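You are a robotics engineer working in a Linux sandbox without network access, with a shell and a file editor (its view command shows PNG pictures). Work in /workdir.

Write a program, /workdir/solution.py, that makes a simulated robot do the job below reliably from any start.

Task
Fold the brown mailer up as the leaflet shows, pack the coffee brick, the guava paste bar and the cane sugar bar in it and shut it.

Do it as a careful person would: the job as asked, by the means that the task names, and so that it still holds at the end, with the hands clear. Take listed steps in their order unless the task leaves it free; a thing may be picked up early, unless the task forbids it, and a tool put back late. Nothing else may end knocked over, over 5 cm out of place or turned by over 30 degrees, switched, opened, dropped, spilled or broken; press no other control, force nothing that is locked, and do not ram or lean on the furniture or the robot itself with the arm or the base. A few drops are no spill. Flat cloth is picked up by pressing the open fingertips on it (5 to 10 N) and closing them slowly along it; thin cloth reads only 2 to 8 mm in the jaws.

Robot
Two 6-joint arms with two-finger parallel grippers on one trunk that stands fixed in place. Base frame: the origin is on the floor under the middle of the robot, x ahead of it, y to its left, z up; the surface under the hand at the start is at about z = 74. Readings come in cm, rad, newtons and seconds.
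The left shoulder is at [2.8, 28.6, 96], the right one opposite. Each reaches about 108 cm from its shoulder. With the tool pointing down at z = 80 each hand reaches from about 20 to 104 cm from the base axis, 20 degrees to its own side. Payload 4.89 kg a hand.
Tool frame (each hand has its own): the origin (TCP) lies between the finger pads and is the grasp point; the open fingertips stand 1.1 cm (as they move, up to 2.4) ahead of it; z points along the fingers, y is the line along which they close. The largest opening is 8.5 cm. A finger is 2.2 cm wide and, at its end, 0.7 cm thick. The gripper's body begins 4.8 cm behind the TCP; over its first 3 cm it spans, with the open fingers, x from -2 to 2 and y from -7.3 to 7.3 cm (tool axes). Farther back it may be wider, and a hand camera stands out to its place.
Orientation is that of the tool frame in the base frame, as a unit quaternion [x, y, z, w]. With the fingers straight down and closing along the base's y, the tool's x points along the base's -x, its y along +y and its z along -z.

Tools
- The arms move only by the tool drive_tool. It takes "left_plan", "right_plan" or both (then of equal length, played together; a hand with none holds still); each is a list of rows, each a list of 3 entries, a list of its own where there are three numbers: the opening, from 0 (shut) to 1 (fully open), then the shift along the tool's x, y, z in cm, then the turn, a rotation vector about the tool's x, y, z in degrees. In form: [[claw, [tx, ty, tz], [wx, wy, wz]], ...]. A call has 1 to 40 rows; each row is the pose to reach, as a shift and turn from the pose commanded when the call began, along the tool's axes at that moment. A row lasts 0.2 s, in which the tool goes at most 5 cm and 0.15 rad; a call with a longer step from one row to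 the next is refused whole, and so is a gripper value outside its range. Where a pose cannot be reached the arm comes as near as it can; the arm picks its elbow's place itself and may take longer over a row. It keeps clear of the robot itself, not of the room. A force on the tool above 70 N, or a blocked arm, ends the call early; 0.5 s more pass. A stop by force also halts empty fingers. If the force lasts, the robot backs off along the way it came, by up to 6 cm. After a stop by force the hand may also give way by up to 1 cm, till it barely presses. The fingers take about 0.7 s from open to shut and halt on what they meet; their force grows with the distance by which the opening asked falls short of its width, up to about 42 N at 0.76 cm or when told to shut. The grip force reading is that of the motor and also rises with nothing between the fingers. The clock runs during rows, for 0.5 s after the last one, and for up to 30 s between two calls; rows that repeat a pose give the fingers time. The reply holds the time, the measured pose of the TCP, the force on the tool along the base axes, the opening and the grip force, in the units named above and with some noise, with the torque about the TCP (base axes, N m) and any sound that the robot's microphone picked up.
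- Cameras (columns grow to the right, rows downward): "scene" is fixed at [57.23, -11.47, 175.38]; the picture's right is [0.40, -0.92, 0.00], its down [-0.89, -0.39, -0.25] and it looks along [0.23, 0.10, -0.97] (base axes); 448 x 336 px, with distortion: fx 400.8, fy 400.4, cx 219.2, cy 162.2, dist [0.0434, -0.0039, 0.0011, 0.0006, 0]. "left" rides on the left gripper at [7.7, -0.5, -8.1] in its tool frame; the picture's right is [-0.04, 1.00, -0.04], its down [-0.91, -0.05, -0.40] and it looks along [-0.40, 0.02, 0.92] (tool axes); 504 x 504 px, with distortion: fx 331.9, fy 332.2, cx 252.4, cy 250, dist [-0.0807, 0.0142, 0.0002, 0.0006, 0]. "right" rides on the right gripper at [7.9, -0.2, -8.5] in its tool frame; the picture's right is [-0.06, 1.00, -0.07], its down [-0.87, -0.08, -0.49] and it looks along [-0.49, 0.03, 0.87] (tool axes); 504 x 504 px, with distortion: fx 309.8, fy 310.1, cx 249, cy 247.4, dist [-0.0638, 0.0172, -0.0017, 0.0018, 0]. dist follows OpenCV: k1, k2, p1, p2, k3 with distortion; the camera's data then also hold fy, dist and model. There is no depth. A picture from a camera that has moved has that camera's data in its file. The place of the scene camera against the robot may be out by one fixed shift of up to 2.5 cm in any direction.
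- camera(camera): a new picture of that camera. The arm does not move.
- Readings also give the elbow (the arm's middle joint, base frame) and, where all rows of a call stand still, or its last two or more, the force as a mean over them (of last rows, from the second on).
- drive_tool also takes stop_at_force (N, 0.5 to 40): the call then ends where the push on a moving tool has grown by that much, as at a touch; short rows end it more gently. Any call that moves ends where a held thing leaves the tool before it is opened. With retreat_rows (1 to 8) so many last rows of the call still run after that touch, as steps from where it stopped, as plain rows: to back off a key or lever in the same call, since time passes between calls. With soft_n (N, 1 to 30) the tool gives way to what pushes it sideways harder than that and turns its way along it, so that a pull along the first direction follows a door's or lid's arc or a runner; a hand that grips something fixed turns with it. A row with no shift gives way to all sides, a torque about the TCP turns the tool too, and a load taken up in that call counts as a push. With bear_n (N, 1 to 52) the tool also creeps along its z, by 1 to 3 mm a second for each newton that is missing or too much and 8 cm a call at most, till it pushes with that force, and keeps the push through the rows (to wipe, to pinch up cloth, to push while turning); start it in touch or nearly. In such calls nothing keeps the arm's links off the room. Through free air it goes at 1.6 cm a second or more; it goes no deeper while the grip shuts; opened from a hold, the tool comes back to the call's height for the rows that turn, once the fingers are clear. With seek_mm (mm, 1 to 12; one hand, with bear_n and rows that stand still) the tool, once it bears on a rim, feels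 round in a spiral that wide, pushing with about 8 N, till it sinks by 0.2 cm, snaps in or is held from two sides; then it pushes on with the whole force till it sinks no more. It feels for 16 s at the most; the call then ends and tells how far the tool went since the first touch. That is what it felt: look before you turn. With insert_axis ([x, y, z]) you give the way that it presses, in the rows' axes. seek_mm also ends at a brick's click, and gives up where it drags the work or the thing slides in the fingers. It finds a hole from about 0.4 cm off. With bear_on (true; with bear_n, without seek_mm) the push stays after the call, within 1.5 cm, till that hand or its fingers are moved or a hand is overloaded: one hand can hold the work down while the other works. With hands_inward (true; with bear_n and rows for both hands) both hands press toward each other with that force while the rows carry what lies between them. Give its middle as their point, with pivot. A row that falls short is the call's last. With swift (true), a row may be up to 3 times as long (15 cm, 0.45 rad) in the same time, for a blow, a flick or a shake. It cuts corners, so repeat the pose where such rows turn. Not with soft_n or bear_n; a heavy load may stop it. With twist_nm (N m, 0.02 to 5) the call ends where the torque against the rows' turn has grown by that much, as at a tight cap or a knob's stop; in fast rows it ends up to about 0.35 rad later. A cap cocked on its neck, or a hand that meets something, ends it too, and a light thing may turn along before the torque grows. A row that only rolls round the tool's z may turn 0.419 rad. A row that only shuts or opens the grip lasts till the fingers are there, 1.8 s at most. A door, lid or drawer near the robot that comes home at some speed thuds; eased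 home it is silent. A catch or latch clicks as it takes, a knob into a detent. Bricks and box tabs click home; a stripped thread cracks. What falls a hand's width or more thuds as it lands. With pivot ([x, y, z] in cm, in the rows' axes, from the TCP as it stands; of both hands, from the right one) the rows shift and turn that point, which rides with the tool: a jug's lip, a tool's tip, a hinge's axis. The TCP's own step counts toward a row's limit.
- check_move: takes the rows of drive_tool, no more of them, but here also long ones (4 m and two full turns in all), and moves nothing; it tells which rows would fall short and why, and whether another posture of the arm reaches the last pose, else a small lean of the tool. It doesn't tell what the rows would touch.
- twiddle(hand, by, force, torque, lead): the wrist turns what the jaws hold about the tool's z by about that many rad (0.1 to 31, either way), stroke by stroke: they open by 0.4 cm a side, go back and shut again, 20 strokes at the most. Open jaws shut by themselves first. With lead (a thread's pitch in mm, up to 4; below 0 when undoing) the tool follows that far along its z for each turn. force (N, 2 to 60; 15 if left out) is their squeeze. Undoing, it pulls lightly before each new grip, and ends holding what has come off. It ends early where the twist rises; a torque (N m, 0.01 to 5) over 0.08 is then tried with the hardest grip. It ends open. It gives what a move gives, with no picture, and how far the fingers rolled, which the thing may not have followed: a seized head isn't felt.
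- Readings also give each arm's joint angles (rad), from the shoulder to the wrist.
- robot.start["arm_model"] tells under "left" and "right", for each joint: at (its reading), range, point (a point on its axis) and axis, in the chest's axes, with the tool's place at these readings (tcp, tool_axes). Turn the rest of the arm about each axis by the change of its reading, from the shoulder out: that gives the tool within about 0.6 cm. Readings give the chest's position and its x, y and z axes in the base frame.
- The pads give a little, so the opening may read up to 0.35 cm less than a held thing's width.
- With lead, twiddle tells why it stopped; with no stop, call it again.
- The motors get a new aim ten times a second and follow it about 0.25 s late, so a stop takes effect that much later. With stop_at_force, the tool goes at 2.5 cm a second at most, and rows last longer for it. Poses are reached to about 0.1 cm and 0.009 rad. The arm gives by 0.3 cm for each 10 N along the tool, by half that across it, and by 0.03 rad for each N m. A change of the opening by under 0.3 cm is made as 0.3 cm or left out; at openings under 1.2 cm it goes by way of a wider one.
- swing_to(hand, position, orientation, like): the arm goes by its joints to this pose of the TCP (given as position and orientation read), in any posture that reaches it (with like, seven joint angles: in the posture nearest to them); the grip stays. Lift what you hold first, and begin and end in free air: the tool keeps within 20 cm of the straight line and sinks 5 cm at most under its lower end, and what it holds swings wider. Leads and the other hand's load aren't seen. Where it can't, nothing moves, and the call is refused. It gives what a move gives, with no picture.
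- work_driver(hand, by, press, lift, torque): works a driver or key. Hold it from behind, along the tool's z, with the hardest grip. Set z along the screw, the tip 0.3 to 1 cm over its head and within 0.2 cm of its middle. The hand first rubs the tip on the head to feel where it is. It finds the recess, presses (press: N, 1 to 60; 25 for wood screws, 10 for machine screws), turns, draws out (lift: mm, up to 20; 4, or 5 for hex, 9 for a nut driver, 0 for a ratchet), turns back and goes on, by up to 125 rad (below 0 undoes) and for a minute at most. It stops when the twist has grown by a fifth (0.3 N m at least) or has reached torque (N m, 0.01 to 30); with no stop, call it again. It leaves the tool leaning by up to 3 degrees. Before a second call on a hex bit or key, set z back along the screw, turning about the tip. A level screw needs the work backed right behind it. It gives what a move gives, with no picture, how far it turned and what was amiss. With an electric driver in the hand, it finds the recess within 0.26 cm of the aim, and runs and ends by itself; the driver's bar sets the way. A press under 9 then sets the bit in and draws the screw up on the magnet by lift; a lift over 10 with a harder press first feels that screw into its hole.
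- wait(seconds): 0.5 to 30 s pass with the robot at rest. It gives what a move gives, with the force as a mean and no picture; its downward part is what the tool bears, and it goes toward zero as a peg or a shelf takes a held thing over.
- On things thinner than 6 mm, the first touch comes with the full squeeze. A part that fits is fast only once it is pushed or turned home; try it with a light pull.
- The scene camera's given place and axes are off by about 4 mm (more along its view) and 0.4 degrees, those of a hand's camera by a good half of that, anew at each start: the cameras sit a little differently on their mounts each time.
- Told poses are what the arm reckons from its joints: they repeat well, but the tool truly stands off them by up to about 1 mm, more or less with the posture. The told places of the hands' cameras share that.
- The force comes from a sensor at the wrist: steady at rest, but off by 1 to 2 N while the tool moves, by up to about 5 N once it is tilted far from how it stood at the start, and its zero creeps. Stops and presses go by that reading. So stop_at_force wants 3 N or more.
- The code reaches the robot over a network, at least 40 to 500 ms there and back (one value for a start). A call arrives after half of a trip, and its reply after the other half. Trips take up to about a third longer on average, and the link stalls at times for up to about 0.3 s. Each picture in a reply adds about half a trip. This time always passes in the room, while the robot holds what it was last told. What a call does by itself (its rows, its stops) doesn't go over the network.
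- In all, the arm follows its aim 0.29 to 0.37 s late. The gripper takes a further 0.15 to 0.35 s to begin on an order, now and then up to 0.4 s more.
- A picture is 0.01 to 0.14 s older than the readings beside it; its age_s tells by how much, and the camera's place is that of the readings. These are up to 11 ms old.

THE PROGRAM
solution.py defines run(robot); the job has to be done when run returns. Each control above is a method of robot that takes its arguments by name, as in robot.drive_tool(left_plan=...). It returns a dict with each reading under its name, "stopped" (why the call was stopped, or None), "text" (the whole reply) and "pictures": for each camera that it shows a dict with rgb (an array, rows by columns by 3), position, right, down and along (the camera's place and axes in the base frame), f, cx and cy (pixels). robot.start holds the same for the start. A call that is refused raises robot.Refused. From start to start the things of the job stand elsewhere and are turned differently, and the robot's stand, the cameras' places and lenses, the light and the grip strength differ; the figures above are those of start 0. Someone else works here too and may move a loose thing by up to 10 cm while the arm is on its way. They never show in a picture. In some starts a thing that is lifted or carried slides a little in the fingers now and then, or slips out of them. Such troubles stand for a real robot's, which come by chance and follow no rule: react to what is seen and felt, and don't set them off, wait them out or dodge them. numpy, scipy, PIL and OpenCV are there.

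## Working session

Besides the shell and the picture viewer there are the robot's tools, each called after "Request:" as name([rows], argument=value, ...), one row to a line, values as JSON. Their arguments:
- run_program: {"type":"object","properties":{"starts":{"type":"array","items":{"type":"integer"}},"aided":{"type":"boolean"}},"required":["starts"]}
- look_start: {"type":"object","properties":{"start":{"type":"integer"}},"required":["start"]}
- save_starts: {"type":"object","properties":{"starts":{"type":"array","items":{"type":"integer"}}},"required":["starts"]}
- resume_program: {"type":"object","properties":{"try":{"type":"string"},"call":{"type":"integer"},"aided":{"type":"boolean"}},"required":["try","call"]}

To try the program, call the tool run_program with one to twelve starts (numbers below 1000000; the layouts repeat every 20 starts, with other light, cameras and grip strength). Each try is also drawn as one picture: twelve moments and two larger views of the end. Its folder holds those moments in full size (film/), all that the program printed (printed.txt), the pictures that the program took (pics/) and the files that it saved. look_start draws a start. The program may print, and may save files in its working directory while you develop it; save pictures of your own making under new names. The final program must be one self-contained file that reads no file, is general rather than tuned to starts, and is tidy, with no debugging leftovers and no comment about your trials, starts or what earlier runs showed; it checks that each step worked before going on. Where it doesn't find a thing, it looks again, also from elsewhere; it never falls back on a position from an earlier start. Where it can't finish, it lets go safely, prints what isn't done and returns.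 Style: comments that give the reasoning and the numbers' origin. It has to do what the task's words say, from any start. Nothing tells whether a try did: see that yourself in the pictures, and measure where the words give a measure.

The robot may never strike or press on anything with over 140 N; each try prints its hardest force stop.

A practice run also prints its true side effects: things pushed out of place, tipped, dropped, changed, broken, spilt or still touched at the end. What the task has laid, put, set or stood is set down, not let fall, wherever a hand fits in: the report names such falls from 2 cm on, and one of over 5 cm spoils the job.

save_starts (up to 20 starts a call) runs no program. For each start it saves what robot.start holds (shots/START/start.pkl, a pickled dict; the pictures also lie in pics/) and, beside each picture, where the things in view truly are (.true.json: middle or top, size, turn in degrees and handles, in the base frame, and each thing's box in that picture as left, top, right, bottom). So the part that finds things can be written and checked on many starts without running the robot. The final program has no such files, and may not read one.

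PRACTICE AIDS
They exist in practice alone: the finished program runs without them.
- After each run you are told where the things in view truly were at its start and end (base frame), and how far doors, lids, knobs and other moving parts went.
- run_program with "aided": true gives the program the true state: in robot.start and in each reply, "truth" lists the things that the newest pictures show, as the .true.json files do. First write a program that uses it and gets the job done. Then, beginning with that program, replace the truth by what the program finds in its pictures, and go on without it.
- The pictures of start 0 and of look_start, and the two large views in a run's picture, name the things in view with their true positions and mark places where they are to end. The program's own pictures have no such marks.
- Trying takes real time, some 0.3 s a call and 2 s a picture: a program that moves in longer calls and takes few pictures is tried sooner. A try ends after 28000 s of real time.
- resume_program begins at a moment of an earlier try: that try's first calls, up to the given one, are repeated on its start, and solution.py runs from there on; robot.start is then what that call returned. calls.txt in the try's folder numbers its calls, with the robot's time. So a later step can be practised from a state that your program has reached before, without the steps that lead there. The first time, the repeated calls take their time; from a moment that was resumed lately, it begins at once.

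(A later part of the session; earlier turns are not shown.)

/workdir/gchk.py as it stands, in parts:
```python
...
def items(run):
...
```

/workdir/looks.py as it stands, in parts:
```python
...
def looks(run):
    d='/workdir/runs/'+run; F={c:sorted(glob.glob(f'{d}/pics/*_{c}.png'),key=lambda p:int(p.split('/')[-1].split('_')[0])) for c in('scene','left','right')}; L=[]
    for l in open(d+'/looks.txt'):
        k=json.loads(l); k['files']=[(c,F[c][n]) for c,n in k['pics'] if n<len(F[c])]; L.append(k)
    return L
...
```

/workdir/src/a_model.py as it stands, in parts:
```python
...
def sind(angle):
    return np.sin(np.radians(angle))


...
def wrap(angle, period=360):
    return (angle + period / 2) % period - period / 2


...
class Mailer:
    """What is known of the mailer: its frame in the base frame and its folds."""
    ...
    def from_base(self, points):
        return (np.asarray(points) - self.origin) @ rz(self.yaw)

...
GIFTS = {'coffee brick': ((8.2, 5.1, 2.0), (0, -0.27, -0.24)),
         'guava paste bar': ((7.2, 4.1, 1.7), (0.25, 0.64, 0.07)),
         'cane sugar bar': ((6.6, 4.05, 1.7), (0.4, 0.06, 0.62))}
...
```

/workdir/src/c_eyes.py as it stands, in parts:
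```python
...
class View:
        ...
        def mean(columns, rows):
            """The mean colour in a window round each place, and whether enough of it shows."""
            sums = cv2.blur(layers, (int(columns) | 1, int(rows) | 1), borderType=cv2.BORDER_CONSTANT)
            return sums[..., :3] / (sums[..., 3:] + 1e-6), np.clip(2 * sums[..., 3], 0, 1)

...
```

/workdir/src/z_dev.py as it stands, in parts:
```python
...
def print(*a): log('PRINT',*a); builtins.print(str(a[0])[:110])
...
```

Request:
run_program(starts=[1002,1003,2001,2004,2005,2007,2009,2011,2015,2018], aided=true)

```text
start 1002: the program ran to its end; ended at 690 s after 328 calls; force stops 0; side effects: none; picture: runs/052_start1002/film.png
truly, at the start (base frame, cm): brown mailer middle [59.9, -13.2, 74.8], turned -90.0 degrees; coffee brick middle [52.8, 13.2, 75.6], turned 76.0 degrees; brown mailer inside top [60.3, -13.2, 75.0], turned -90.0 degrees; guava paste bar middle [73.6, -46.8, 75.5], turned -141.0 degrees; cane sugar bar middle [51.6, -48.8, 75.6], turned -114.0 degrees; brown mailer left wall top middle [60.0, 3.0, 74.8], turned to -0.0 degrees (shut 90.0, open 0.0); brown mailer left inner wall middle [60.0, 6.5, 74.8], turned to -0.0 degrees (shut 90.0, open 0.0); brown mailer right inner wall middle [59.7, -32.9, 74.8], turned to -0.0 degrees (shut 90.0, open 0.0); brown mailer left outer wall middle [59.9, -0.6, 74.8], turned to -0.0 degrees (shut 90.0, open 0.0); brown mailer left back ear middle [68.2, -2.0, 74.8], turned to 0.0 degrees (shut 90.0, open 0.0); brown mailer right wall top middle [59.7, -29.4, 74.8], turned to -0.0 degrees (shut 90.0, open 0.0); brown mailer left lid wing middle [76.5, -2.7, 74.8], turned to 0.0 degrees (shut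 90.0, open 0.0); brown mailer left front ear middle [51.7, -1.9, 74.8], turned to -0.0 degrees (shut 90.0, open 0.0); brown mailer right outer wall middle [59.8, -25.8, 74.8], turned to -0.0 degrees (shut 90.0, open 0.0); brown mailer right front ear middle [51.5, -24.4, 74.8], turned to -0.0 degrees (shut 90.0, open 0.0); brown mailer back wall middle [68.3, -13.3, 74.8], turned to -0.0 degrees (shut 90.0, open 0.0)
truly, at the end (base frame, cm): brown mailer middle [60.7, -12.9, 74.8], turned -90.0 degrees; brown mailer right wall top middle [60.7, -21.9, 81.3], turned to 94.6 degrees (shut 90.0, open 0.0); brown mailer left wall top middle [60.6, -3.8, 81.3], turned to 89.1 degrees (shut 90.0, open 0.0); brown mailer right outer wall middle [60.7, -22.2, 78.1], turned to 89.6 degrees (shut 90.0, open 0.0); brown mailer left outer wall middle [60.6, -3.5, 78.1], turned to 89.6 degrees (shut 90.0, open 0.0); brown mailer right lid wing middle [60.9, -21.0, 78.7], turned to 91.6 degrees (shut 90.0, open 0.0); brown mailer right inner wall middle [60.7, -21.5, 78.1], turned to 84.7 degrees (shut 90.0, open 0.0); brown mailer left inner wall middle [60.6, -4.2, 78.2], turned to 90.2 degrees (shut 90.0, open 0.0); brown mailer left lid wing middle [60.8, -4.8, 78.7], turned to 92.5 degrees (shut 90.0, open 0.0); brown mailer lid middle [60.7, -12.9, 81.1], turned to 91.4 degrees (shut 90.0, open 0.0); brown mailer back wall middle [65.8, -12.8, 78.1], turned to 91.1 degrees (shut 90.0, open 0.0); brown mailer tuck flap middle [55.8, -12.9, 78.0], turned to 88.2 degrees (shut 90.0, open 0.0); brown mailer front wall middle [55.5, -12.9, 78.0], turned to 89.3 degrees (shut 90.0, open 0.0); leaflet middle [100.9, -18.3, 87.9], turned -98.0 degrees
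truly, parts that move: brown mailer left wall top turns from 90 (shut) to 0 (open) degrees: -0 at the start, -0.4 to 95.8 on the way, 89.1 at the end; brown mailer left inner wall turns from 90 (shut) to 0 (open) degrees: -0 at the start, -0 to 99.7 on the way, 90.2 at the end; brown mailer right inner wall turns from 90 (shut) to 0 (open) degrees: -0 at the start, -0 to 109.7 on the way, 84.7 at the end; brown mailer left outer wall turns from 90 (shut) to 0 (open) degrees: -0 at the start, -0 to 90.4 on the way, 89.6 at the end; brown mailer left back ear turns from 90 (shut) to 0 (open) degrees: 0 at the start, -77.1 to 160.9 on the way, 89.5 at the end; brown mailer right wall top turns from 90 (shut) to 0 (open) degrees: -0 at the start, -0.4 to 94.7 on the way, 94.6 at the end; brown mailer left lid wing turns from 90 (shut) to 0 (open) degrees: 0 at the start, 0 to 166.3 on the way, 92.5 at the end; brown mailer left front ear turns from 90 (shut) to 0 (open) degrees: -0 at the start, -73.5 to 165.5 on the way, 89.5 at the end
The mailer is folded, packed and shut.

start 1003: the program ran to its end; ended at 691 s after 352 calls; force stops 0; side effects: none; picture: runs/052_start1003/film.png
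truly, at the start (base frame, cm): brown mailer middle [76.0, 3.3, 73.2], turned -107.0 degrees; coffee brick middle [67.0, 33.6, 74.1], turned -82.0 degrees; brown mailer inside top [76.4, 3.2, 73.3], turned -107.0 degrees; guava paste bar middle [74.9, -37.0, 73.8], turned -80.0 degrees; cane sugar bar middle [83.0, -29.4, 73.9], turned -29.0 degrees; brown mailer left front ear middle [71.3, 16.4, 73.2], turned to -0.0 degrees (shut 90.0, open 0.0); brown mailer front wall middle [67.9, 5.7, 73.2], turned to 0.0 degrees (shut 90.0, open 0.0); brown mailer left outer wall middle [79.6, 15.4, 73.2], turned to -0.0 degrees (shut 90.0, open 0.0); brown mailer left wall top middle [80.6, 18.8, 73.2], turned to -0.0 degrees (shut 90.0, open 0.0); brown mailer left inner wall middle [81.6, 22.2, 73.2], turned to -0.0 degrees (shut 90.0, open 0.0); brown mailer right front ear middle [64.8, -5.1, 73.2], turned to -0.0 degrees (shut 90.0, open 0.0); brown mailer left back ear middle [87.1, 11.7, 73.2], turned to 0.0 degrees (shut 90.0, open 0.0); brown mailer back wall middle [84.0, 0.9, 73.2], turned to -0.0 degrees (shut 90.0, open 0.0); brown mailer right outer wall middle [72.4, -8.8, 73.2], turned to -0.0 degrees (shut 90.0, open 0.0); brown mailer right wall top middle [71.4, -12.2, 73.2], turned to -0.0 degrees (shut 90.0, open 0.0); brown mailer right inner wall middle [70.4, -15.6, 73.2], turned to -0.0 degrees (shut 90.0, open 0.0)
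truly, at the end (base frame, cm): brown mailer middle [76.1, 3.7, 73.2], turned -106.0 degrees; brown mailer right wall top middle [73.6, -5.0, 79.7], turned to 90.0 degrees (shut 90.0, open 0.0); brown mailer left wall top middle [78.7, 12.3, 79.7], turned to 94.7 degrees (shut 90.0, open 0.0); brown mailer right outer wall middle [73.5, -5.3, 76.5], turned to 89.6 degrees (shut 90.0, open 0.0); brown mailer left outer wall middle [78.8, 12.6, 76.5], turned to 89.6 degrees (shut 90.0, open 0.0); brown mailer right lid wing middle [74.0, -4.2, 77.1], turned to 90.8 degrees (shut 90.0, open 0.0); brown mailer right inner wall middle [73.7, -4.6, 76.5], turned to 89.4 degrees (shut 90.0, open 0.0); brown mailer left inner wall middle [78.6, 11.9, 76.5], turned to 84.7 degrees (shut 90.0, open 0.0); brown mailer left lid wing middle [78.6, 11.4, 77.1], turned to 91.7 degrees (shut 90.0, open 0.0); brown mailer lid middle [76.2, 3.6, 79.5], turned to 91.5 degrees (shut 90.0, open 0.0); brown mailer front wall middle [71.2, 5.1, 76.4], turned to 89.3 degrees (shut 90.0, open 0.0); brown mailer tuck flap middle [71.4, 5.0, 76.3], turned to 88.1 degrees (shut 90.0, open 0.0); brown mailer back wall middle [81.0, 2.2, 76.5], turned to 91.1 degrees (shut 90.0, open 0.0)
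truly, parts that move: brown mailer left front ear turns from 90 (shut) to 0 (open) degrees: -0 at the start, -71.2 to 165.9 on the way, 89.5 at the end; brown mailer front wall turns from 90 (shut) to 0 (open) degrees: 0 at the start, 0 to 160.7 on the way, 89.3 at the end; brown mailer left outer wall turns from 90 (shut) to 0 (open) degrees: -0 at the start, -0 to 90.4 on the way, 89.6 at the end; brown mailer left wall top turns from 90 (shut) to 0 (open) degrees: -0 at the start, -0.4 to 97.2 on the way, 94.7 at the end; brown mailer left inner wall turns from 90 (shut) to 0 (open) degrees: -0 at the start, -0 to 109.7 on the way, 84.7 at the end; brown mailer right front ear turns from 90 (shut) to 0 (open) degrees: -0 at the start, -71.2 to 164.8 on the way, 89.4 at the end; brown mailer left back ear turns from 90 (shut) to 0 (open) degrees: 0 at the start, -76.1 to 159.9 on the way, 89.4 at the end; brown mailer back wall turns from 90 (shut) to 0 (open) degrees: -0 at the start, -0 to 162 on the way, 91.1 at the end
Trouble: the cane sugar bar is not between the fingers.
The mailer is folded, packed and shut.

start 2001: the program ran to its end; ended at 852 s after 353 calls; force stops 0; side effects: none; picture: runs/052_start2001/film.png
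truly, at the start (base frame, cm): brown mailer middle [70.7, -12.6, 74.1], turned 66.0 degrees; coffee brick middle [54.8, -35.5, 75.0], turned 77.0 degrees; brown mailer inside top [70.3, -12.5, 74.3], turned 66.0 degrees; guava paste bar middle [83.8, 15.8, 74.8], turned -106.0 degrees; cane sugar bar middle [66.1, -44.6, 74.8], turned -26.0 degrees; brown mailer right lid wing middle [59.8, 3.8, 74.1], turned to 0.0 degrees (shut 90.0, open 0.0); brown mailer left inner wall middle [62.7, -30.6, 74.1], turned to -0.0 degrees (shut 90.0, open 0.0); brown mailer left wall top middle [64.1, -27.4, 74.1], turned to -0.0 degrees (shut 90.0, open 0.0); brown mailer right back ear middle [67.7, 1.0, 74.1], turned to 0.0 degrees (shut 90.0, open 0.0); brown mailer left outer wall middle [65.6, -24.2, 74.1], turned to -0.0 degrees (shut 90.0, open 0.0); brown mailer left back ear middle [58.6, -19.6, 74.1], turned to 0.0 degrees (shut 90.0, open 0.0); brown mailer right inner wall middle [78.7, 5.3, 74.1], turned to -0.0 degrees (shut 90.0, open 0.0); brown mailer right wall top middle [77.3, 2.1, 74.1], turned to -0.0 degrees (shut 90.0, open 0.0); brown mailer right outer wall middle [75.8, -1.1, 74.1], turned to -0.0 degrees (shut 90.0, open 0.0); brown mailer left lid wing middle [51.2, -15.6, 74.1], turned to 0.0 degrees (shut 90.0, open 0.0); brown mailer left front ear middle [73.7, -26.3, 74.1], turned to -0.0 degrees (shut 90.0, open 0.0)
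truly, at the end (base frame, cm): brown mailer middle [71.5, -12.6, 74.1], turned -90.0 degrees; brown mailer right wall top middle [71.5, -21.6, 80.6], turned to 94.7 degrees (shut 90.0, open 0.0); brown mailer left wall top middle [71.5, -3.6, 80.7], turned to 83.8 degrees (shut 90.0, open 0.0); brown mailer right outer wall middle [71.5, -21.9, 77.4], turned to 89.6 degrees (shut 90.0, open 0.0); brown mailer left outer wall middle [71.5, -3.2, 77.4], turned to 89.6 degrees (shut 90.0, open 0.0); brown mailer right lid wing middle [71.6, -20.7, 78.0], turned to 92.2 degrees (shut 90.0, open 0.0); brown mailer left inner wall middle [71.5, -3.9, 77.5], turned to 95.5 degrees (shut 90.0, open 0.0); brown mailer right inner wall middle [71.5, -21.2, 77.4], turned to 84.6 degrees (shut 90.0, open 0.0); brown mailer left lid wing middle [71.7, -4.5, 78.0], turned to 92.6 degrees (shut 90.0, open 0.0); brown mailer lid middle [71.5, -12.6, 80.4], turned to 91.4 degrees (shut 90.0, open 0.0); brown mailer back wall middle [76.6, -12.6, 77.4], turned to 91.1 degrees (shut 90.0, open 0.0); brown mailer tuck flap middle [66.6, -12.6, 77.3], turned to 88.2 degrees (shut 90.0, open 0.0); brown mailer front wall middle [66.3, -12.6, 77.3], turned to 89.3 degrees (shut 90.0, open 0.0); leaflet middle [107.3, -21.0, 87.2], turned -94.0 degrees
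truly, parts that move: brown mailer right lid wing turns from 90 (shut) to 0 (open) degrees: 0 at the start, -0.4 to 164.5 on the way, 92.2 at the end; brown mailer left inner wall turns from 90 (shut) to 0 (open) degrees: -0 at the start, -0 to 108.3 on the way, 95.5 at the end; brown mailer left wall top turns from 90 (shut) to 0 (open) degrees: -0 at the start, -0 to 97.4 on the way, 83.8 at the end; brown mailer right back ear turns from 90 (shut) to 0 (open) degrees: 0 at the start, -73.2 to 162.9 on the way, 89.5 at the end; brown mailer left outer wall turns from 90 (shut) to 0 (open) degrees: -0 at the start, -0 to 90.4 on the way, 89.6 at the end; brown mailer left back ear turns from 90 (shut) to 0 (open) degrees: 0 at the start, -73.2 to 163.2 on the way, 89.4 at the end; brown mailer right inner wall turns from 90 (shut) to 0 (open) degrees: -0 at the start, -0 to 100.2 on the way, 84.6 at the end; brown mailer right wall top turns from 90 (shut) to 0 (open) degrees: -0 at the start, -0.4 to 97.5 on the way, 94.7 at the end
The mailer is folded, packed and shut.

start 2004: the program ran to its end; ended at 722 s after 330 calls; force stops 0; side effects: none; picture: runs/052_start2004/film.png
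truly, at the start (base frame, cm): brown mailer middle [54.1, -19.0, 73.9], turned -92.0 degrees; coffee brick middle [50.5, 23.8, 74.8], turned -108.0 degrees; brown mailer inside top [54.5, -19.0, 74.1], turned -92.0 degrees; guava paste bar middle [62.2, -39.2, 74.6], turned 117.0 degrees; cane sugar bar middle [49.9, -49.6, 74.6], turned -132.0 degrees; brown mailer left inner wall middle [54.8, 0.6, 73.9], turned to -0.0 degrees (shut 90.0, open 0.0); brown mailer left wall top middle [54.7, -2.9, 73.9], turned to -0.0 degrees (shut 90.0, open 0.0); brown mailer left outer wall middle [54.6, -6.4, 73.9], turned to -0.0 degrees (shut 90.0, open 0.0); brown mailer left back ear middle [62.8, -8.1, 73.9], turned to 0.0 degrees (shut 90.0, open 0.0); brown mailer left front ear middle [46.3, -7.5, 73.9], turned to -0.0 degrees (shut 90.0, open 0.0); brown mailer left lid wing middle [71.1, -9.1, 73.9], turned to 0.0 degrees (shut 90.0, open 0.0); brown mailer right inner wall middle [53.4, -38.7, 73.9], turned to -0.0 degrees (shut 90.0, open 0.0); brown mailer back wall middle [62.5, -19.3, 73.9], turned to -0.0 degrees (shut 90.0, open 0.0); brown mailer front wall middle [45.7, -18.7, 73.9], turned to 0.0 degrees (shut 90.0, open 0.0); brown mailer right wall top middle [53.5, -35.2, 73.9], turned to -0.0 degrees (shut 90.0, open 0.0); brown mailer lid middle [70.7, -19.6, 73.9], turned to -0.0 degrees (shut 90.0, open 0.0)
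truly, at the end (base frame, cm): brown mailer middle [54.3, -18.6, 73.9], turned -91.0 degrees; brown mailer left wall top middle [54.5, -9.6, 80.4], turned to 88.6 degrees (shut 90.0, open 0.0); brown mailer right wall top middle [54.0, -27.6, 80.4], turned to 94.7 degrees (shut 90.0, open 0.0); brown mailer left outer wall middle [54.5, -9.2, 77.2], turned to 89.6 degrees (shut 90.0, open 0.0); brown mailer right outer wall middle [54.0, -27.9, 77.2], turned to 89.6 degrees (shut 90.0, open 0.0); brown mailer left inner wall middle [54.5, -9.9, 77.3], turned to 90.7 degrees (shut 90.0, open 0.0); brown mailer left lid wing middle [54.7, -10.5, 77.8], turned to 92.0 degrees (shut 90.0, open 0.0); brown mailer right lid wing middle [54.2, -26.7, 77.8], turned to 92.1 degrees (shut 90.0, open 0.0); brown mailer right inner wall middle [54.1, -27.2, 77.2], turned to 84.7 degrees (shut 90.0, open 0.0); brown mailer lid middle [54.3, -18.6, 80.2], turned to 91.4 degrees (shut 90.0, open 0.0); brown mailer back wall middle [59.4, -18.7, 77.2], turned to 91.1 degrees (shut 90.0, open 0.0); brown mailer tuck flap middle [49.4, -18.5, 77.1], turned to 88.2 degrees (shut 90.0, open 0.0); brown mailer front wall middle [49.1, -18.4, 77.2], turned to 89.3 degrees (shut 90.0, open 0.0)
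truly, parts that move: brown mailer left inner wall turns from 90 (shut) to 0 (open) degrees: -0 at the start, -0 to 109.8 on the way, 90.7 at the end; brown mailer left wall top turns from 90 (shut) to 0 (open) degrees: -0 at the start, -0.4 to 96.8 on the way, 88.6 at the end; brown mailer left outer wall turns from 90 (shut) to 0 (open) degrees: -0 at the start, -0 to 90.4 on the way, 89.6 at the end; brown mailer left back ear turns from 90 (shut) to 0 (open) degrees: 0 at the start, -76.7 to 164.9 on the way, 89.4 at the end; brown mailer left front ear turns from 90 (shut) to 0 (open) degrees: -0 at the start, -70.5 to 166.6 on the way, 89.4 at the end; brown mailer left lid wing turns from 90 (shut) to 0 (open) degrees: 0 at the start, -0.1 to 165.5 on the way, 92 at the end; brown mailer right inner wall turns from 90 (shut) to 0 (open) degrees: -0 at the start, -0 to 109.5 on the way, 84.7 at the end; brown mailer back wall turns from 90 (shut) to 0 (open) degrees: -0 at the start, -0 to 162.2 on the way, 91.1 at the end
The mailer is folded, packed and shut.

start 2005: the program ran to its end; ended at 795 s after 327 calls; force stops 0; side effects: none; picture: runs/052_start2005/film.png
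truly, at the start (base frame, cm): brown mailer middle [63.3, 1.0, 74.8], turned -110.0 degrees; coffee brick middle [65.7, -21.1, 75.6], turned -113.0 degrees; brown mailer inside top [63.6, 0.9, 75.0], turned -110.0 degrees; guava paste bar middle [87.5, -27.1, 75.6], turned -134.0 degrees; cane sugar bar middle [57.1, 27.7, 75.4], turned -154.0 degrees; brown mailer left inner wall middle [70.1, 19.5, 74.8], turned to -0.0 degrees (shut 90.0, open 0.0); brown mailer left wall top middle [68.9, 16.2, 74.8], turned to -0.0 degrees (shut 90.0, open 0.0); brown mailer left front ear middle [59.4, 14.5, 74.8], turned to -0.0 degrees (shut 90.0, open 0.0); brown mailer left outer wall middle [67.6, 12.9, 74.8], turned to -0.0 degrees (shut 90.0, open 0.0); brown mailer left back ear middle [74.9, 8.7, 74.8], turned to 0.0 degrees (shut 90.0, open 0.0); brown mailer right inner wall middle [56.4, -17.4, 74.8], turned to -0.0 degrees (shut 90.0, open 0.0); brown mailer front wall middle [55.4, 4.0, 74.8], turned to 0.0 degrees (shut 90.0, open 0.0); brown mailer right wall top middle [57.6, -14.1, 74.8], turned to -0.0 degrees (shut 90.0, open 0.0); brown mailer right outer wall middle [58.9, -10.8, 74.8], turned to -0.0 degrees (shut 90.0, open 0.0); brown mailer left lid wing middle [82.5, 5.2, 74.8], turned to 0.0 degrees (shut 90.0, open 0.0); brown mailer back wall middle [71.1, -1.9, 74.8], turned to -0.0 degrees (shut 90.0, open 0.0)
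truly, at the end (base frame, cm): brown mailer middle [63.8, 1.6, 74.8], turned -108.0 degrees; brown mailer right wall top middle [61.0, -7.0, 81.3], turned to 94.3 degrees (shut 90.0, open 0.0); brown mailer left wall top middle [66.5, 10.2, 81.3], turned to 94.7 degrees (shut 90.0, open 0.0); brown mailer right outer wall middle [60.9, -7.3, 78.1], turned to 89.6 degrees (shut 90.0, open 0.0); brown mailer left outer wall middle [66.6, 10.5, 78.1], turned to 89.6 degrees (shut 90.0, open 0.0); brown mailer right inner wall middle [61.2, -6.6, 78.1], turned to 85.1 degrees (shut 90.0, open 0.0); brown mailer left inner wall middle [66.4, 9.8, 78.1], turned to 84.7 degrees (shut 90.0, open 0.0); brown mailer right lid wing middle [61.5, -6.1, 78.7], turned to 94.2 degrees (shut 90.0, open 0.0); brown mailer left lid wing middle [66.4, 9.2, 78.7], turned to 94.2 degrees (shut 90.0, open 0.0); brown mailer lid middle [63.8, 1.6, 81.1], turned to 91.4 degrees (shut 90.0, open 0.0); brown mailer front wall middle [58.8, 3.2, 78.0], turned to 89.3 degrees (shut 90.0, open 0.0); brown mailer tuck flap middle [59.1, 3.1, 78.0], turned to 88.2 degrees (shut 90.0, open 0.0); brown mailer back wall middle [68.6, 0.1, 78.1], turned to 91.1 degrees (shut 90.0, open 0.0); leaflet middle [103.3, 21.2, 87.9], turned -79.0 degrees
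truly, parts that move: brown mailer left inner wall turns from 90 (shut) to 0 (open) degrees: -0 at the start, -0 to 99.4 on the way, 84.7 at the end; brown mailer left wall top turns from 90 (shut) to 0 (open) degrees: -0 at the start, -0.4 to 94.8 on the way, 94.7 at the end; brown mailer left front ear turns from 90 (shut) to 0 (open) degrees: -0 at the start, -73.2 to 164.1 on the way, 89.4 at the end; brown mailer left outer wall turns from 90 (shut) to 0 (open) degrees: -0 at the start, -0 to 90.4 on the way, 89.6 at the end; brown mailer left back ear turns from 90 (shut) to 0 (open) degrees: 0 at the start, -76.6 to 163.2 on the way, 89.4 at the end; brown mailer right inner wall turns from 90 (shut) to 0 (open) degrees: -0 at the start, -0 to 108.9 on the way, 85.1 at the end; brown mailer front wall turns from 90 (shut) to 0 (open) degrees: 0 at the start, 0 to 161 on the way, 89.3 at the end; brown mailer right wall top turns from 90 (shut) to 0 (open) degrees: -0 at the start, -0.3 to 94.3 on the way, 94.3 at the end
The mailer is folded, packed and shut.

start 2007: the program ran to its end; ended at 701 s after 345 calls; force stops 0; side effects: none; picture: runs/052_start2007/film.png
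truly, at the start (base frame, cm): brown mailer middle [69.3, -12.7, 74.4], turned 112.0 degrees; coffee brick middle [89.9, -47.7, 75.3], turned -64.0 degrees; brown mailer inside top [68.9, -12.9, 74.6], turned 112.0 degrees; guava paste bar middle [69.5, 18.1, 75.1], turned 46.0 degrees; cane sugar bar middle [58.9, -51.1, 75.1], turned -28.0 degrees; brown mailer right inner wall middle [61.8, 5.5, 74.4], turned to 0.0 degrees (shut 90.0, open 0.0); brown mailer right wall top middle [63.2, 2.2, 74.4], turned to 0.0 degrees (shut 90.0, open 0.0); brown mailer right outer wall middle [64.5, -1.1, 74.4], turned to -0.0 degrees (shut 90.0, open 0.0); brown mailer right front ear middle [72.7, 0.8, 74.4], turned to -0.0 degrees (shut 90.0, open 0.0); brown mailer right back ear middle [57.4, -5.4, 74.4], turned to 0.0 degrees (shut 90.0, open 0.0); brown mailer front wall middle [77.0, -9.6, 74.4], turned to 0.0 degrees (shut 90.0, open 0.0); brown mailer right lid wing middle [49.9, -9.2, 74.4], turned to -0.0 degrees (shut 90.0, open 0.0); brown mailer back wall middle [61.5, -15.9, 74.4], turned to -0.0 degrees (shut 90.0, open 0.0); brown mailer left lid wing middle [57.9, -28.8, 74.4], turned to 0.0 degrees (shut 90.0, open 0.0); brown mailer left back ear middle [65.9, -26.3, 74.4], turned to 0.0 degrees (shut 90.0, open 0.0); brown mailer left inner wall middle [76.7, -31.0, 74.4], turned to -0.0 degrees (shut 90.0, open 0.0)
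truly, at the end (base frame, cm): brown mailer middle [70.7, -13.1, 74.4], turned -92.0 degrees; brown mailer right wall top middle [70.5, -22.1, 80.9], turned to 94.7 degrees (shut 90.0, open 0.0); brown mailer left wall top middle [71.0, -4.0, 80.9], turned to 94.4 degrees (shut 90.0, open 0.0); brown mailer right outer wall middle [70.5, -22.4, 77.7], turned to 89.6 degrees (shut 90.0, open 0.0); brown mailer left outer wall middle [71.0, -3.7, 77.7], turned to 89.6 degrees (shut 90.0, open 0.0); brown mailer right lid wing middle [70.7, -21.2, 78.3], turned to 90.6 degrees (shut 90.0, open 0.0); brown mailer right inner wall middle [70.5, -21.7, 77.7], turned to 84.7 degrees (shut 90.0, open 0.0); brown mailer left inner wall middle [71.0, -4.4, 77.7], turned to 84.9 degrees (shut 90.0, open 0.0); brown mailer left lid wing middle [71.2, -5.0, 78.3], turned to 92.5 degrees (shut 90.0, open 0.0); brown mailer lid middle [70.8, -13.1, 80.7], turned to 91.4 degrees (shut 90.0, open 0.0); brown mailer back wall middle [75.8, -13.2, 77.7], turned to 91.1 degrees (shut 90.0, open 0.0); brown mailer tuck flap middle [65.9, -12.9, 77.6], turned to 88.2 degrees (shut 90.0, open 0.0); brown mailer front wall middle [65.6, -12.9, 77.6], turned to 89.3 degrees (shut 90.0, open 0.0); leaflet middle [109.6, -30.2, 87.5], turned -98.0 degrees
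truly, parts that move: brown mailer right inner wall turns from 90 (shut) to 0 (open) degrees: 0 at the start, 0 to 106.1 on the way, 84.7 at the end; brown mailer right wall top turns from 90 (shut) to 0 (open) degrees: 0 at the start, -0.3 to 96.1 on the way, 94.7 at the end; brown mailer right outer wall turns from 90 (shut) to 0 (open) degrees: -0 at the start, -0 to 90.4 on the way, 89.6 at the end; brown mailer right front ear turns from 90 (shut) to 0 (open) degrees: -0 at the start, -68.4 to 165.1 on the way, 89.4 at the end; brown mailer right back ear turns from 90 (shut) to 0 (open) degrees: 0 at the start, -74.9 to 164 on the way, 89.5 at the end; brown mailer front wall turns from 90 (shut) to 0 (open) degrees: 0 at the start, 0 to 159.8 on the way, 89.3 at the end; brown mailer right lid wing turns from 90 (shut) to 0 (open) degrees: -0 at the start, -0.3 to 162.9 on the way, 90.6 at the end; brown mailer back wall turns from 90 (shut) to 0 (open) degrees: -0 at the start, -0 to 161.6 on the way, 91.1 at the end
The mailer is folded, packed and shut.

start 2009: the program ran to its end; ended at 771 s after 370 calls; force stops 0; side effects: none; picture: runs/052_start2009/film.png
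truly, at the start (base frame, cm): brown mailer middle [81.4, 0.7, 74.4], turned 93.0 degrees; coffee brick middle [69.6, 25.3, 75.3], turned 1.0 degrees; brown mailer inside top [81.0, 0.7, 74.6], turned 93.0 degrees; guava paste bar middle [58.1, -24.5, 75.1], turned -131.0 degrees; cane sugar bar middle [72.5, -31.5, 75.1], turned -17.0 degrees; brown mailer right lid wing middle [64.3, 10.4, 74.4], turned to 0.0 degrees (shut 90.0, open 0.0); brown mailer tuck flap middle [57.0, -0.6, 74.4], turned to -0.0 degrees (shut 90.0, open 0.0); brown mailer left lid wing middle [65.4, -10.7, 74.4], turned to 0.0 degrees (shut 90.0, open 0.0); brown mailer lid middle [64.8, -0.2, 74.4], turned to -0.0 degrees (shut 90.0, open 0.0); brown mailer right back ear middle [72.6, 11.5, 74.4], turned to 0.0 degrees (shut 90.0, open 0.0); brown mailer left back ear middle [73.8, -11.0, 74.4], turned to 0.0 degrees (shut 90.0, open 0.0); brown mailer back wall middle [73.0, 0.3, 74.4], turned to -0.0 degrees (shut 90.0, open 0.0); brown mailer left inner wall middle [82.5, -18.9, 74.4], turned to -0.0 degrees (shut 90.0, open 0.0); brown mailer left wall top middle [82.3, -15.5, 74.4], turned to -0.0 degrees (shut 90.0, open 0.0); brown mailer right outer wall middle [80.8, 13.3, 74.4], turned to -0.0 degrees (shut 90.0, open 0.0); brown mailer right wall top middle [80.6, 16.9, 74.4], turned to -0.0 degrees (shut 90.0, open 0.0)
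truly, at the end (base frame, cm): brown mailer middle [79.3, -0.2, 74.4], turned -96.0 degrees; brown mailer right wall top middle [78.4, -9.2, 80.9], turned to 94.7 degrees (shut 90.0, open 0.0); brown mailer left wall top middle [80.2, 8.8, 80.9], turned to 94.7 degrees (shut 90.0, open 0.0); brown mailer right outer wall middle [78.4, -9.5, 77.7], turned to 89.6 degrees (shut 90.0, open 0.0); brown mailer left outer wall middle [80.2, 9.1, 77.7], turned to 89.6 degrees (shut 90.0, open 0.0); brown mailer right lid wing middle [78.7, -8.3, 78.3], turned to 91.9 degrees (shut 90.0, open 0.0); brown mailer right inner wall middle [78.4, -8.8, 77.7], turned to 84.7 degrees (shut 90.0, open 0.0); brown mailer left inner wall middle [80.1, 8.4, 77.7], turned to 84.6 degrees (shut 90.0, open 0.0); brown mailer left lid wing middle [80.3, 7.8, 78.3], turned to 92.5 degrees (shut 90.0, open 0.0); brown mailer lid middle [79.3, -0.2, 80.7], turned to 91.4 degrees (shut 90.0, open 0.0); brown mailer back wall middle [84.4, -0.7, 77.7], turned to 91.1 degrees (shut 90.0, open 0.0); brown mailer tuck flap middle [74.4, 0.3, 77.6], turned to 88.2 degrees (shut 90.0, open 0.0); brown mailer front wall middle [74.1, 0.3, 77.6], turned to 89.3 degrees (shut 90.0, open 0.0); leaflet middle [110.7, -7.3, 87.5], turned -92.0 degrees
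truly, parts that move: brown mailer right lid wing turns from 90 (shut) to 0 (open) degrees: 0 at the start, -0.4 to 165.4 on the way, 91.9 at the end; brown mailer tuck flap turns from 90 (shut) to 0 (open) degrees: -0 at the start, -0.7 to 119.9 on the way, 88.2 at the end; brown mailer left lid wing turns from 90 (shut) to 0 (open) degrees: 0 at the start, -0.4 to 166.3 on the way, 92.5 at the end; brown mailer lid turns from 90 (shut) to 0 (open) degrees: -0 at the start, -4.2 to 91.5 on the way, 91.4 at the end; brown mailer right back ear turns from 90 (shut) to 0 (open) degrees: 0 at the start, -76.9 to 163 on the way, 89.5 at the end; brown mailer left back ear turns from 90 (shut) to 0 (open) degrees: 0 at the start, -76.9 to 163.7 on the way, 89.4 at the end; brown mailer back wall turns from 90 (shut) to 0 (open) degrees: -0 at the start, -0 to 162.3 on the way, 91.1 at the end; brown mailer left inner wall turns from 90 (shut) to 0 (open) degrees: -0 at the start, -0 to 109.5 on the way, 84.6 at the end
The mailer is folded, packed and shut.

start 2011: the program ran to its end; ended at 657 s after 326 calls; force stops 0; side effects: none; picture: runs/052_start2011/film.png
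truly, at the start (base frame, cm): brown mailer middle [61.2, 0.7, 73.6], turned -112.0 degrees; coffee brick middle [45.6, -24.4, 74.5], turned 71.0 degrees; brown mailer inside top [61.5, 0.6, 73.8], turned -112.0 degrees; guava paste bar middle [77.0, -30.1, 74.4], turned -72.0 degrees; cane sugar bar middle [59.8, 21.3, 74.4], turned -35.0 degrees; brown mailer right inner wall middle [53.7, -17.5, 73.6], turned to -0.0 degrees (shut 90.0, open 0.0); brown mailer right wall top middle [55.1, -14.3, 73.6], turned to -0.0 degrees (shut 90.0, open 0.0); brown mailer left front ear middle [57.8, 14.2, 73.6], turned to -0.0 degrees (shut 90.0, open 0.0); brown mailer right back ear middle [64.6, -12.8, 73.6], turned to 0.0 degrees (shut 90.0, open 0.0); brown mailer right outer wall middle [56.4, -11.0, 73.6], turned to -0.0 degrees (shut 90.0, open 0.0); brown mailer right lid wing middle [72.6, -15.4, 73.6], turned to 0.0 degrees (shut 90.0, open 0.0); brown mailer left wall top middle [67.3, 15.7, 73.6], turned to -0.0 degrees (shut 90.0, open 0.0); brown mailer left inner wall middle [68.6, 18.9, 73.6], turned to -0.0 degrees (shut 90.0, open 0.0); brown mailer left outer wall middle [65.9, 12.4, 73.6], turned to -0.0 degrees (shut 90.0, open 0.0); brown mailer front wall middle [53.4, 3.9, 73.6], turned to 0.0 degrees (shut 90.0, open 0.0); brown mailer right front ear middle [49.3, -6.6, 73.6], turned to -0.0 degrees (shut 90.0, open 0.0)
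truly, at the end (base frame, cm): brown mailer middle [61.8, 1.1, 73.6], turned -110.0 degrees; brown mailer right wall top middle [58.7, -7.4, 80.1], turned to 91.0 degrees (shut 90.0, open 0.0); brown mailer left wall top middle [64.8, 9.6, 80.1], turned to 94.7 degrees (shut 90.0, open 0.0); brown mailer right outer wall middle [58.6, -7.7, 76.9], turned to 89.6 degrees (shut 90.0, open 0.0); brown mailer left outer wall middle [64.9, 9.9, 76.9], turned to 89.6 degrees (shut 90.0, open 0.0); brown mailer right lid wing middle [59.2, -6.6, 77.5], turned to 91.3 degrees (shut 90.0, open 0.0); brown mailer right inner wall middle [58.8, -7.0, 77.0], turned to 88.4 degrees (shut 90.0, open 0.0); brown mailer left inner wall middle [64.7, 9.2, 76.9], turned to 84.6 degrees (shut 90.0, open 0.0); brown mailer left lid wing middle [64.7, 8.7, 77.5], turned to 92.0 degrees (shut 90.0, open 0.0); brown mailer lid middle [61.8, 1.1, 79.9], turned to 91.4 degrees (shut 90.0, open 0.0); brown mailer front wall middle [56.9, 2.8, 76.9], turned to 89.2 degrees (shut 90.0, open 0.0); brown mailer tuck flap middle [57.2, 2.7, 76.8], turned to 88.2 degrees (shut 90.0, open 0.0); brown mailer back wall middle [66.6, -0.6, 76.9], turned to 91.1 degrees (shut 90.0, open 0.0)
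truly, parts that move: brown mailer right inner wall turns from 90 (shut) to 0 (open) degrees: -0 at the start, -0 to 98.9 on the way, 88.4 at the end; brown mailer right wall top turns from 90 (shut) to 0 (open) degrees: -0 at the start, -0.4 to 95.9 on the way, 91 at the end; brown mailer left front ear turns from 90 (shut) to 0 (open) degrees: -0 at the start, -71.1 to 165 on the way, 89.4 at the end; brown mailer right back ear turns from 90 (shut) to 0 (open) degrees: 0 at the start, -76.1 to 160.9 on the way, 89.5 at the end; brown mailer right outer wall turns from 90 (shut) to 0 (open) degrees: -0 at the start, -0 to 90.4 on the way, 89.6 at the end; brown mailer right lid wing turns from 90 (shut) to 0 (open) degrees: 0 at the start, -0.4 to 164.5 on the way, 91.3 at the end; brown mailer left wall top turns from 90 (shut) to 0 (open) degrees: -0 at the start, -0.3 to 94.8 on the way, 94.7 at the end; brown mailer left inner wall turns from 90 (shut) to 0 (open) degrees: -0 at the start, -0 to 104.9 on the way, 84.6 at the end
The mailer is folded, packed and shut.

start 2015: the program ran to its end; ended at 735 s after 351 calls; force stops 0; side effects: none; picture: runs/052_start2015/film.png
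truly, at the start (base frame, cm): brown mailer middle [67.2, 14.1, 73.5], turned -109.0 degrees; coffee brick middle [91.5, -6.1, 74.4], turned 142.0 degrees; brown mailer inside top [67.6, 14.0, 73.7], turned -109.0 degrees; guava paste bar middle [56.9, 44.6, 74.2], turned 59.0 degrees; cane sugar bar middle [78.8, -22.6, 74.3], turned -7.0 degrees; brown mailer left front ear middle [63.1, 27.4, 73.5], turned to -0.0 degrees (shut 90.0, open 0.0); brown mailer left inner wall middle [73.6, 32.7, 73.5], turned to -0.0 degrees (shut 90.0, open 0.0); brown mailer left wall top middle [72.5, 29.4, 73.5], turned to -0.0 degrees (shut 90.0, open 0.0); brown mailer left outer wall middle [71.3, 26.0, 73.5], turned to -0.0 degrees (shut 90.0, open 0.0); brown mailer right inner wall middle [60.9, -4.5, 73.5], turned to -0.0 degrees (shut 90.0, open 0.0); brown mailer front wall middle [59.3, 16.8, 73.5], turned to 0.0 degrees (shut 90.0, open 0.0); brown mailer right wall top middle [62.0, -1.2, 73.5], turned to -0.0 degrees (shut 90.0, open 0.0); brown mailer left back ear middle [78.7, 22.1, 73.5], turned to 0.0 degrees (shut 90.0, open 0.0); brown mailer right outer wall middle [63.2, 2.2, 73.5], turned to -0.0 degrees (shut 90.0, open 0.0); brown mailer right front ear middle [55.8, 6.1, 73.5], turned to -0.0 degrees (shut 90.0, open 0.0); brown mailer right back ear middle [71.4, 0.8, 73.5], turned to 0.0 degrees (shut 90.0, open 0.0)
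truly, at the end (base frame, cm): brown mailer middle [67.8, 14.7, 73.5], turned -107.0 degrees; brown mailer right wall top middle [65.1, 6.1, 80.1], turned to 87.1 degrees (shut 90.0, open 0.0); brown mailer left wall top middle [70.5, 23.3, 80.0], turned to 94.7 degrees (shut 90.0, open 0.0); brown mailer right outer wall middle [65.0, 5.8, 76.8], turned to 89.6 degrees (shut 90.0, open 0.0); brown mailer left outer wall middle [70.6, 23.7, 76.8], turned to 89.6 degrees (shut 90.0, open 0.0); brown mailer right inner wall middle [65.2, 6.5, 76.9], turned to 92.3 degrees (shut 90.0, open 0.0); brown mailer right lid wing middle [65.5, 6.9, 77.5], turned to 91.6 degrees (shut 90.0, open 0.0); brown mailer left inner wall middle [70.4, 23.0, 76.8], turned to 84.7 degrees (shut 90.0, open 0.0); brown mailer left lid wing middle [70.4, 22.4, 77.5], turned to 92.6 degrees (shut 90.0, open 0.0); brown mailer lid middle [67.8, 14.7, 79.8], turned to 91.4 degrees (shut 90.0, open 0.0); brown mailer front wall middle [62.8, 16.3, 76.8], turned to 89.2 degrees (shut 90.0, open 0.0); brown mailer tuck flap middle [63.1, 16.2, 76.7], turned to 88.2 degrees (shut 90.0, open 0.0); brown mailer back wall middle [72.7, 13.2, 76.8], turned to 91.1 degrees (shut 90.0, open 0.0); leaflet middle [107.3, 21.7, 86.7], turned -82.0 degrees
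truly, parts that move: brown mailer left front ear turns from 90 (shut) to 0 (open) degrees: -0 at the start, -72.8 to 166.8 on the way, 89.5 at the end; brown mailer left inner wall turns from 90 (shut) to 0 (open) degrees: -0 at the start, -0 to 99.4 on the way, 84.7 at the end; brown mailer left wall top turns from 90 (shut) to 0 (open) degrees: -0 at the start, -0.4 to 97.1 on the way, 94.7 at the end; brown mailer left outer wall turns from 90 (shut) to 0 (open) degrees: -0 at the start, -0 to 90.4 on the way, 89.6 at the end; brown mailer right inner wall turns from 90 (shut) to 0 (open) degrees: -0 at the start, -0 to 99.2 on the way, 92.3 at the end; brown mailer front wall turns from 90 (shut) to 0 (open) degrees: 0 at the start, 0 to 161 on the way, 89.2 at the end; brown mailer right wall top turns from 90 (shut) to 0 (open) degrees: -0 at the start, -0.4 to 96.2 on the way, 87.1 at the end; brown mailer left back ear turns from 90 (shut) to 0 (open) degrees: 0 at the start, -75.6 to 163.7 on the way, 89.4 at the end
Trouble: the guava paste bar is not between the fingers.
The mailer is folded, packed and shut.

start 2018: the program ran to its end; ended at 702 s after 328 calls; force stops 0; side effects: none; picture: runs/052_start2018/film.png
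truly, at the start (base frame, cm): brown mailer middle [63.3, 7.0, 74.8], turned -72.0 degrees; coffee brick middle [79.0, -21.4, 75.7], turned -179.0 degrees; brown mailer inside top [63.7, 7.1, 75.0], turned -72.0 degrees; guava paste bar middle [70.2, 32.0, 75.5], turned 80.0 degrees; cane sugar bar middle [86.9, -12.4, 75.6], turned -81.0 degrees; brown mailer left inner wall middle [57.1, 25.6, 74.8], turned to -0.0 degrees (shut 90.0, open 0.0); brown mailer left wall top middle [58.2, 22.3, 74.8], turned to -0.0 degrees (shut 90.0, open 0.0); brown mailer right inner wall middle [69.5, -11.7, 74.8], turned to -0.0 degrees (shut 90.0, open 0.0); brown mailer right front ear middle [59.0, -6.3, 74.8], turned to -0.0 degrees (shut 90.0, open 0.0); brown mailer left outer wall middle [59.3, 18.9, 74.8], turned to -0.0 degrees (shut 90.0, open 0.0); brown mailer left back ear middle [67.5, 20.3, 74.8], turned to 0.0 degrees (shut 90.0, open 0.0); brown mailer right wall top middle [68.4, -8.4, 74.8], turned to -0.0 degrees (shut 90.0, open 0.0); brown mailer right outer wall middle [67.3, -5.0, 74.8], turned to -0.0 degrees (shut 90.0, open 0.0); brown mailer left lid wing middle [75.7, 22.3, 74.8], turned to 0.0 degrees (shut 90.0, open 0.0); brown mailer left front ear middle [51.9, 15.0, 74.8], turned to -0.0 degrees (shut 90.0, open 0.0); brown mailer back wall middle [71.3, 9.6, 74.8], turned to -0.0 degrees (shut 90.0, open 0.0)
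truly, at the end (base frame, cm): brown mailer middle [64.1, 7.2, 74.8], turned -68.0 degrees; brown mailer left wall top middle [60.8, 15.6, 81.3], turned to 93.2 degrees (shut 90.0, open 0.0); brown mailer right wall top middle [67.4, -1.1, 81.3], turned to 94.6 degrees (shut 90.0, open 0.0); brown mailer left outer wall middle [60.7, 15.9, 78.1], turned to 89.6 degrees (shut 90.0, open 0.0); brown mailer left lid wing middle [61.3, 14.8, 78.7], turned to 92.3 degrees (shut 90.0, open 0.0); brown mailer left inner wall middle [60.9, 15.3, 78.1], turned to 86.1 degrees (shut 90.0, open 0.0); brown mailer right outer wall middle [67.5, -1.5, 78.1], turned to 89.6 degrees (shut 90.0, open 0.0); brown mailer right inner wall middle [67.3, -0.8, 78.1], turned to 84.7 degrees (shut 90.0, open 0.0); brown mailer right lid wing middle [67.2, -0.2, 78.7], turned to 93.9 degrees (shut 90.0, open 0.0); brown mailer lid middle [64.1, 7.3, 81.1], turned to 91.4 degrees (shut 90.0, open 0.0); brown mailer front wall middle [59.3, 5.3, 78.0], turned to 89.2 degrees (shut 90.0, open 0.0); brown mailer tuck flap middle [59.6, 5.4, 78.0], turned to 88.2 degrees (shut 90.0, open 0.0); brown mailer back wall middle [68.8, 9.1, 78.1], turned to 91.1 degrees (shut 90.0, open 0.0); leaflet middle [99.6, 28.0, 87.9], turned -73.0 degrees
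truly, parts that move: brown mailer left inner wall turns from 90 (shut) to 0 (open) degrees: -0 at the start, -0 to 110.1 on the way, 86.1 at the end; brown mailer left wall top turns from 90 (shut) to 0 (open) degrees: -0 at the start, -0.3 to 97.1 on the way, 93.2 at the end; brown mailer right inner wall turns from 90 (shut) to 0 (open) degrees: -0 at the start, -0 to 100.2 on the way, 84.7 at the end; brown mailer right front ear turns from 90 (shut) to 0 (open) degrees: -0 at the start, -70.3 to 166.4 on the way, 89.4 at the end; brown mailer left outer wall turns from 90 (shut) to 0 (open) degrees: -0 at the start, -0 to 90.4 on the way, 89.6 at the end; brown mailer left back ear turns from 90 (shut) to 0 (open) degrees: 0 at the start, -77.2 to 165.5 on the way, 89.5 at the end; brown mailer right wall top turns from 90 (shut) to 0 (open) degrees: -0 at the start, -0.4 to 97.6 on the way, 94.6 at the end; brown mailer right outer wall turns from 90 (shut) to 0 (open) degrees: -0 at the start, -0 to 90.4 on the way, 89.6 at the end
The mailer is folded, packed and shut.
```

```bash
cd /workdir && cp -r src old/src_052 && cat > packed.py <<'EOF'
from ev import *
import glob
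for p in sorted(glob.glob('runs/%s*/looks.txt'%sys.argv[1])):
    L=looks(p.split('/')[1]); G={}
    for k in L:
        if k['where'].startswith(('fold_tuck','fold_wing','shut_lid:9')) and 'origin' in k['truth']:
            m=Mailer(k['truth']['origin'],k['truth']['yaw'])
            for n,g in k['truth']['gifts'].items():
                c=m.from_base(g['centre']); a=wrap(g['yaw']-m.yaw-90,180); G.setdefault(n,[]).append((abs(c[0])+g['size'][1]/2+abs(sind(a))*1.5,g['tilt'],c[2]+g['size'][2]/2,abs(c[1])+g['size'][0]/2))
    if len(G)==3:
        G={n:np.mean(G[n],axis=0) for n in GIFTS}
        print(p[5:18],*['| out %.2f t%2.0f top%.1f y%4.1f'%tuple(g) for g in G.values()])
EOF
python3 packed.py 052; grep -c "scoop_edge:15" runs/052*/log.txt | tr '\n' ' '; for r in 1003 2015; do grep -B5 -A12 "PRINT Trouble" runs/052_start$r/log.txt | cut -c1-125; echo; done
```

```text
052_start1002 | out 6.86 t 0 top2.2 y 4.4 | out 6.82 t 0 top2.0 y 3.5 | out 2.61 t 0 top2.2 y 3.2
052_start1003 | out 6.82 t 0 top2.4 y 3.8 | out 6.86 t 0 top1.8 y 3.4 | out 2.43 t 0 top2.0 y 3.2
052_start2001 | out 6.82 t 0 top2.4 y 4.0 | out 6.90 t 0 top2.0 y 3.8 | out 2.30 t 0 top2.0 y 3.2
052_start2004 | out 6.77 t 0 top2.3 y 4.4 | out 6.81 t 0 top2.0 y 3.6 | out 2.61 t 0 top2.0 y 3.5
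052_start2005 | out 6.65 t 0 top2.3 y 4.9 | out 6.89 t 0 top2.2 y 3.6 | out 2.80 t 0 top1.9 y 3.2
052_start2007 | out 6.91 t 0 top2.4 y 4.1 | out 6.80 t 0 top2.0 y 3.8 | out 2.35 t 0 top2.0 y 3.6
052_start2009 | out 6.96 t 0 top2.4 y 4.7 | out 6.72 t 0 top2.1 y 4.0 | out 2.38 t 0 top2.1 y 3.4
052_start2011 | out 7.09 t 0 top2.4 y 4.6 | out 6.98 t 0 top2.1 y 3.8 | out 2.89 t26 top3.1 y 3.8
052_start2015 | out 6.82 t 0 top2.3 y 4.4 | out 7.00 t 0 top1.9 y 3.8 | out 2.71 t 0 top2.1 y 3.5
052_start2018 | out 6.95 t 0 top2.4 y 4.3 | out 6.80 t 0 top2.0 y 3.9 | out 2.61 t 0 top2.2 y 3.9
runs/052_start1002/log.txt:1 runs/052_start1003/log.txt:1 runs/052_start2001/log.txt:1 runs/052_start2004/log.txt:1 runs/052_start2005/log.txt:1 runs/052_start2007/log.txt:1 runs/052_start2009/log.txt:1 runs/052_start2011/log.txt:1 runs/052_start2015/log.txt:1 runs/052_start2018/log.txt:1   260 carry_in:31 r 29.88 15.67 0.90 F0 -1 0 g5.32
  261 carry_in:35 r 29.87 15.70 0.92 F0 -1 0 g3.84
  262 carry_in:37 r 29.87 15.70 4.15 F-1 -1 -1 g3.84
  263 carry_in:38 r 25.05 2.18 4.02 F0 -1 -1 g3.25 !! LEFT
  264 carry_in:38 r 25.04 2.01 4.05 F0 -1 0 g3.25
PRINT Trouble: the cane sugar bar is not between the fingers.
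  265 stand_clear:9 l 26.47 -47.13 25.98 F1 0 0 g8.52 r 54.30 -24.08 26.02 F-1 0 0 g8.52
  266 stand_clear:9 l 26.47 -47.13 25.98 F0 0 0 g8.52 r 54.38 -24.09 26.03 F-1 -1 0 g8.52
 L 267 find_mailer:1 s0.66  err 0.06 -0.11 -0.01 y-0.1 
  268 rest:4 l 21.71 -4.21 14.96 F1 0 -1 g0.00 r 22.03 1.95 15.02 F0 -1 0 g0.00
 L 271 take_stock:5 s0.64  err 0.04 0.03 -0.01 y-0.3  front 90/90 back 89/89 lid 1/1 bear+=89
  272 stand_clear:9 l 26.38 -47.13 25.92 F1 0 0 g8.52 r 54.38 -24.14 25.98 F-1 -1 0 g8.52
 G 273 pack:3 cane s [27.3  8.4  0.9] tilt 0 err -0.13 0.11 -0.01 y0 w0.24 sl0
  274 sight:1 r 27.20 8.24 11.03 F-1 -1 0 g8.52
 G 275 sight:2 cane s [27.3  8.4  0.9] tilt 0 err -0.04 0.01 -0.06 y-0 w0.03 sl0
  276 sight:1 r 27.27 8.37 3.01 F-1 -1 0 g5.32
 G 277 sight:2 cane s [27.3  8.4  0.9] tilt 0 err -0.30 -0.03 -0.04 y-2 w0.09 sl0
  278 carry_in:31 r 27.26 8.37 0.82 F-1 -1 0 g5.32

  241 carry_in:31 l 25.38 -19.06 0.61 F0 1 0 g5.51
  242 carry_in:35 l 25.40 -19.04 0.64 F0 0 0 g4.00
  243 carry_in:37 l 25.38 -19.04 4.05 F0 0 -1 g4.00
  244 carry_in:38 l 25.22 -8.01 3.95 F0 0 0 g3.36 !! LEFT
  245 carry_in:38 l 24.95 2.03 4.01 F0 -1 0 g3.36
PRINT Trouble: the guava paste bar is not between the fingers.
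  246 stand_clear:9 l 17.33 -36.27 25.89 F0 1 0 g8.53 r 62.94 -11.55 25.94 F0 -1 0 g8.29
  247 stand_clear:9 l 17.38 -36.26 25.98 F0 0 0 g8.53 r 62.94 -11.55 25.94 F0 -1 0 g8.29
 L 248 find_mailer:1 s0.64  err 0.02 -0.12 -0.06 y0.5 
  249 rest:4 l 21.58 -4.52 15.01 F-2 -2 -1 g0.00 r 22.06 2.12 14.99 F0 0 -1 g0.00
 L 252 take_stock:5 s0.58  err 0.02 -0.00 -0.06 y0.2  front 90/90 back 89/89 lid 1/1 bear+=89
  253 stand_clear:9 l 17.29 -36.48 25.94 F0 0 1 g8.53 r 62.96 -11.54 26.06 F0 0 -1 g8.53
 G 254 pack:3 guava  [-25.4 -13.1   0.9] tilt 0 err -0.02 -0.16 -0.05 y-0 w-0.04 sl0
  255 sight:1 l 25.25 -12.99 11.01 F0 0 0 g8.53
 G 256 sight:2 guava  [-25.4 -13.1   0.9] tilt 0 err 0.02 -0.04 -0.07 y-1 w-0.18 sl0
  257 sight:1 l 25.36 -13.02 3.03 F0 0 0 g5.57
 G 258 sight:2 guava  [-25.4 -13.1   0.9] tilt 0 err -0.04 -0.03 -0.08 y-0 w-0.22 sl0
  259 carry_in:31 l 25.37 -13.05 0.65 F0 0 0 g5.57
```

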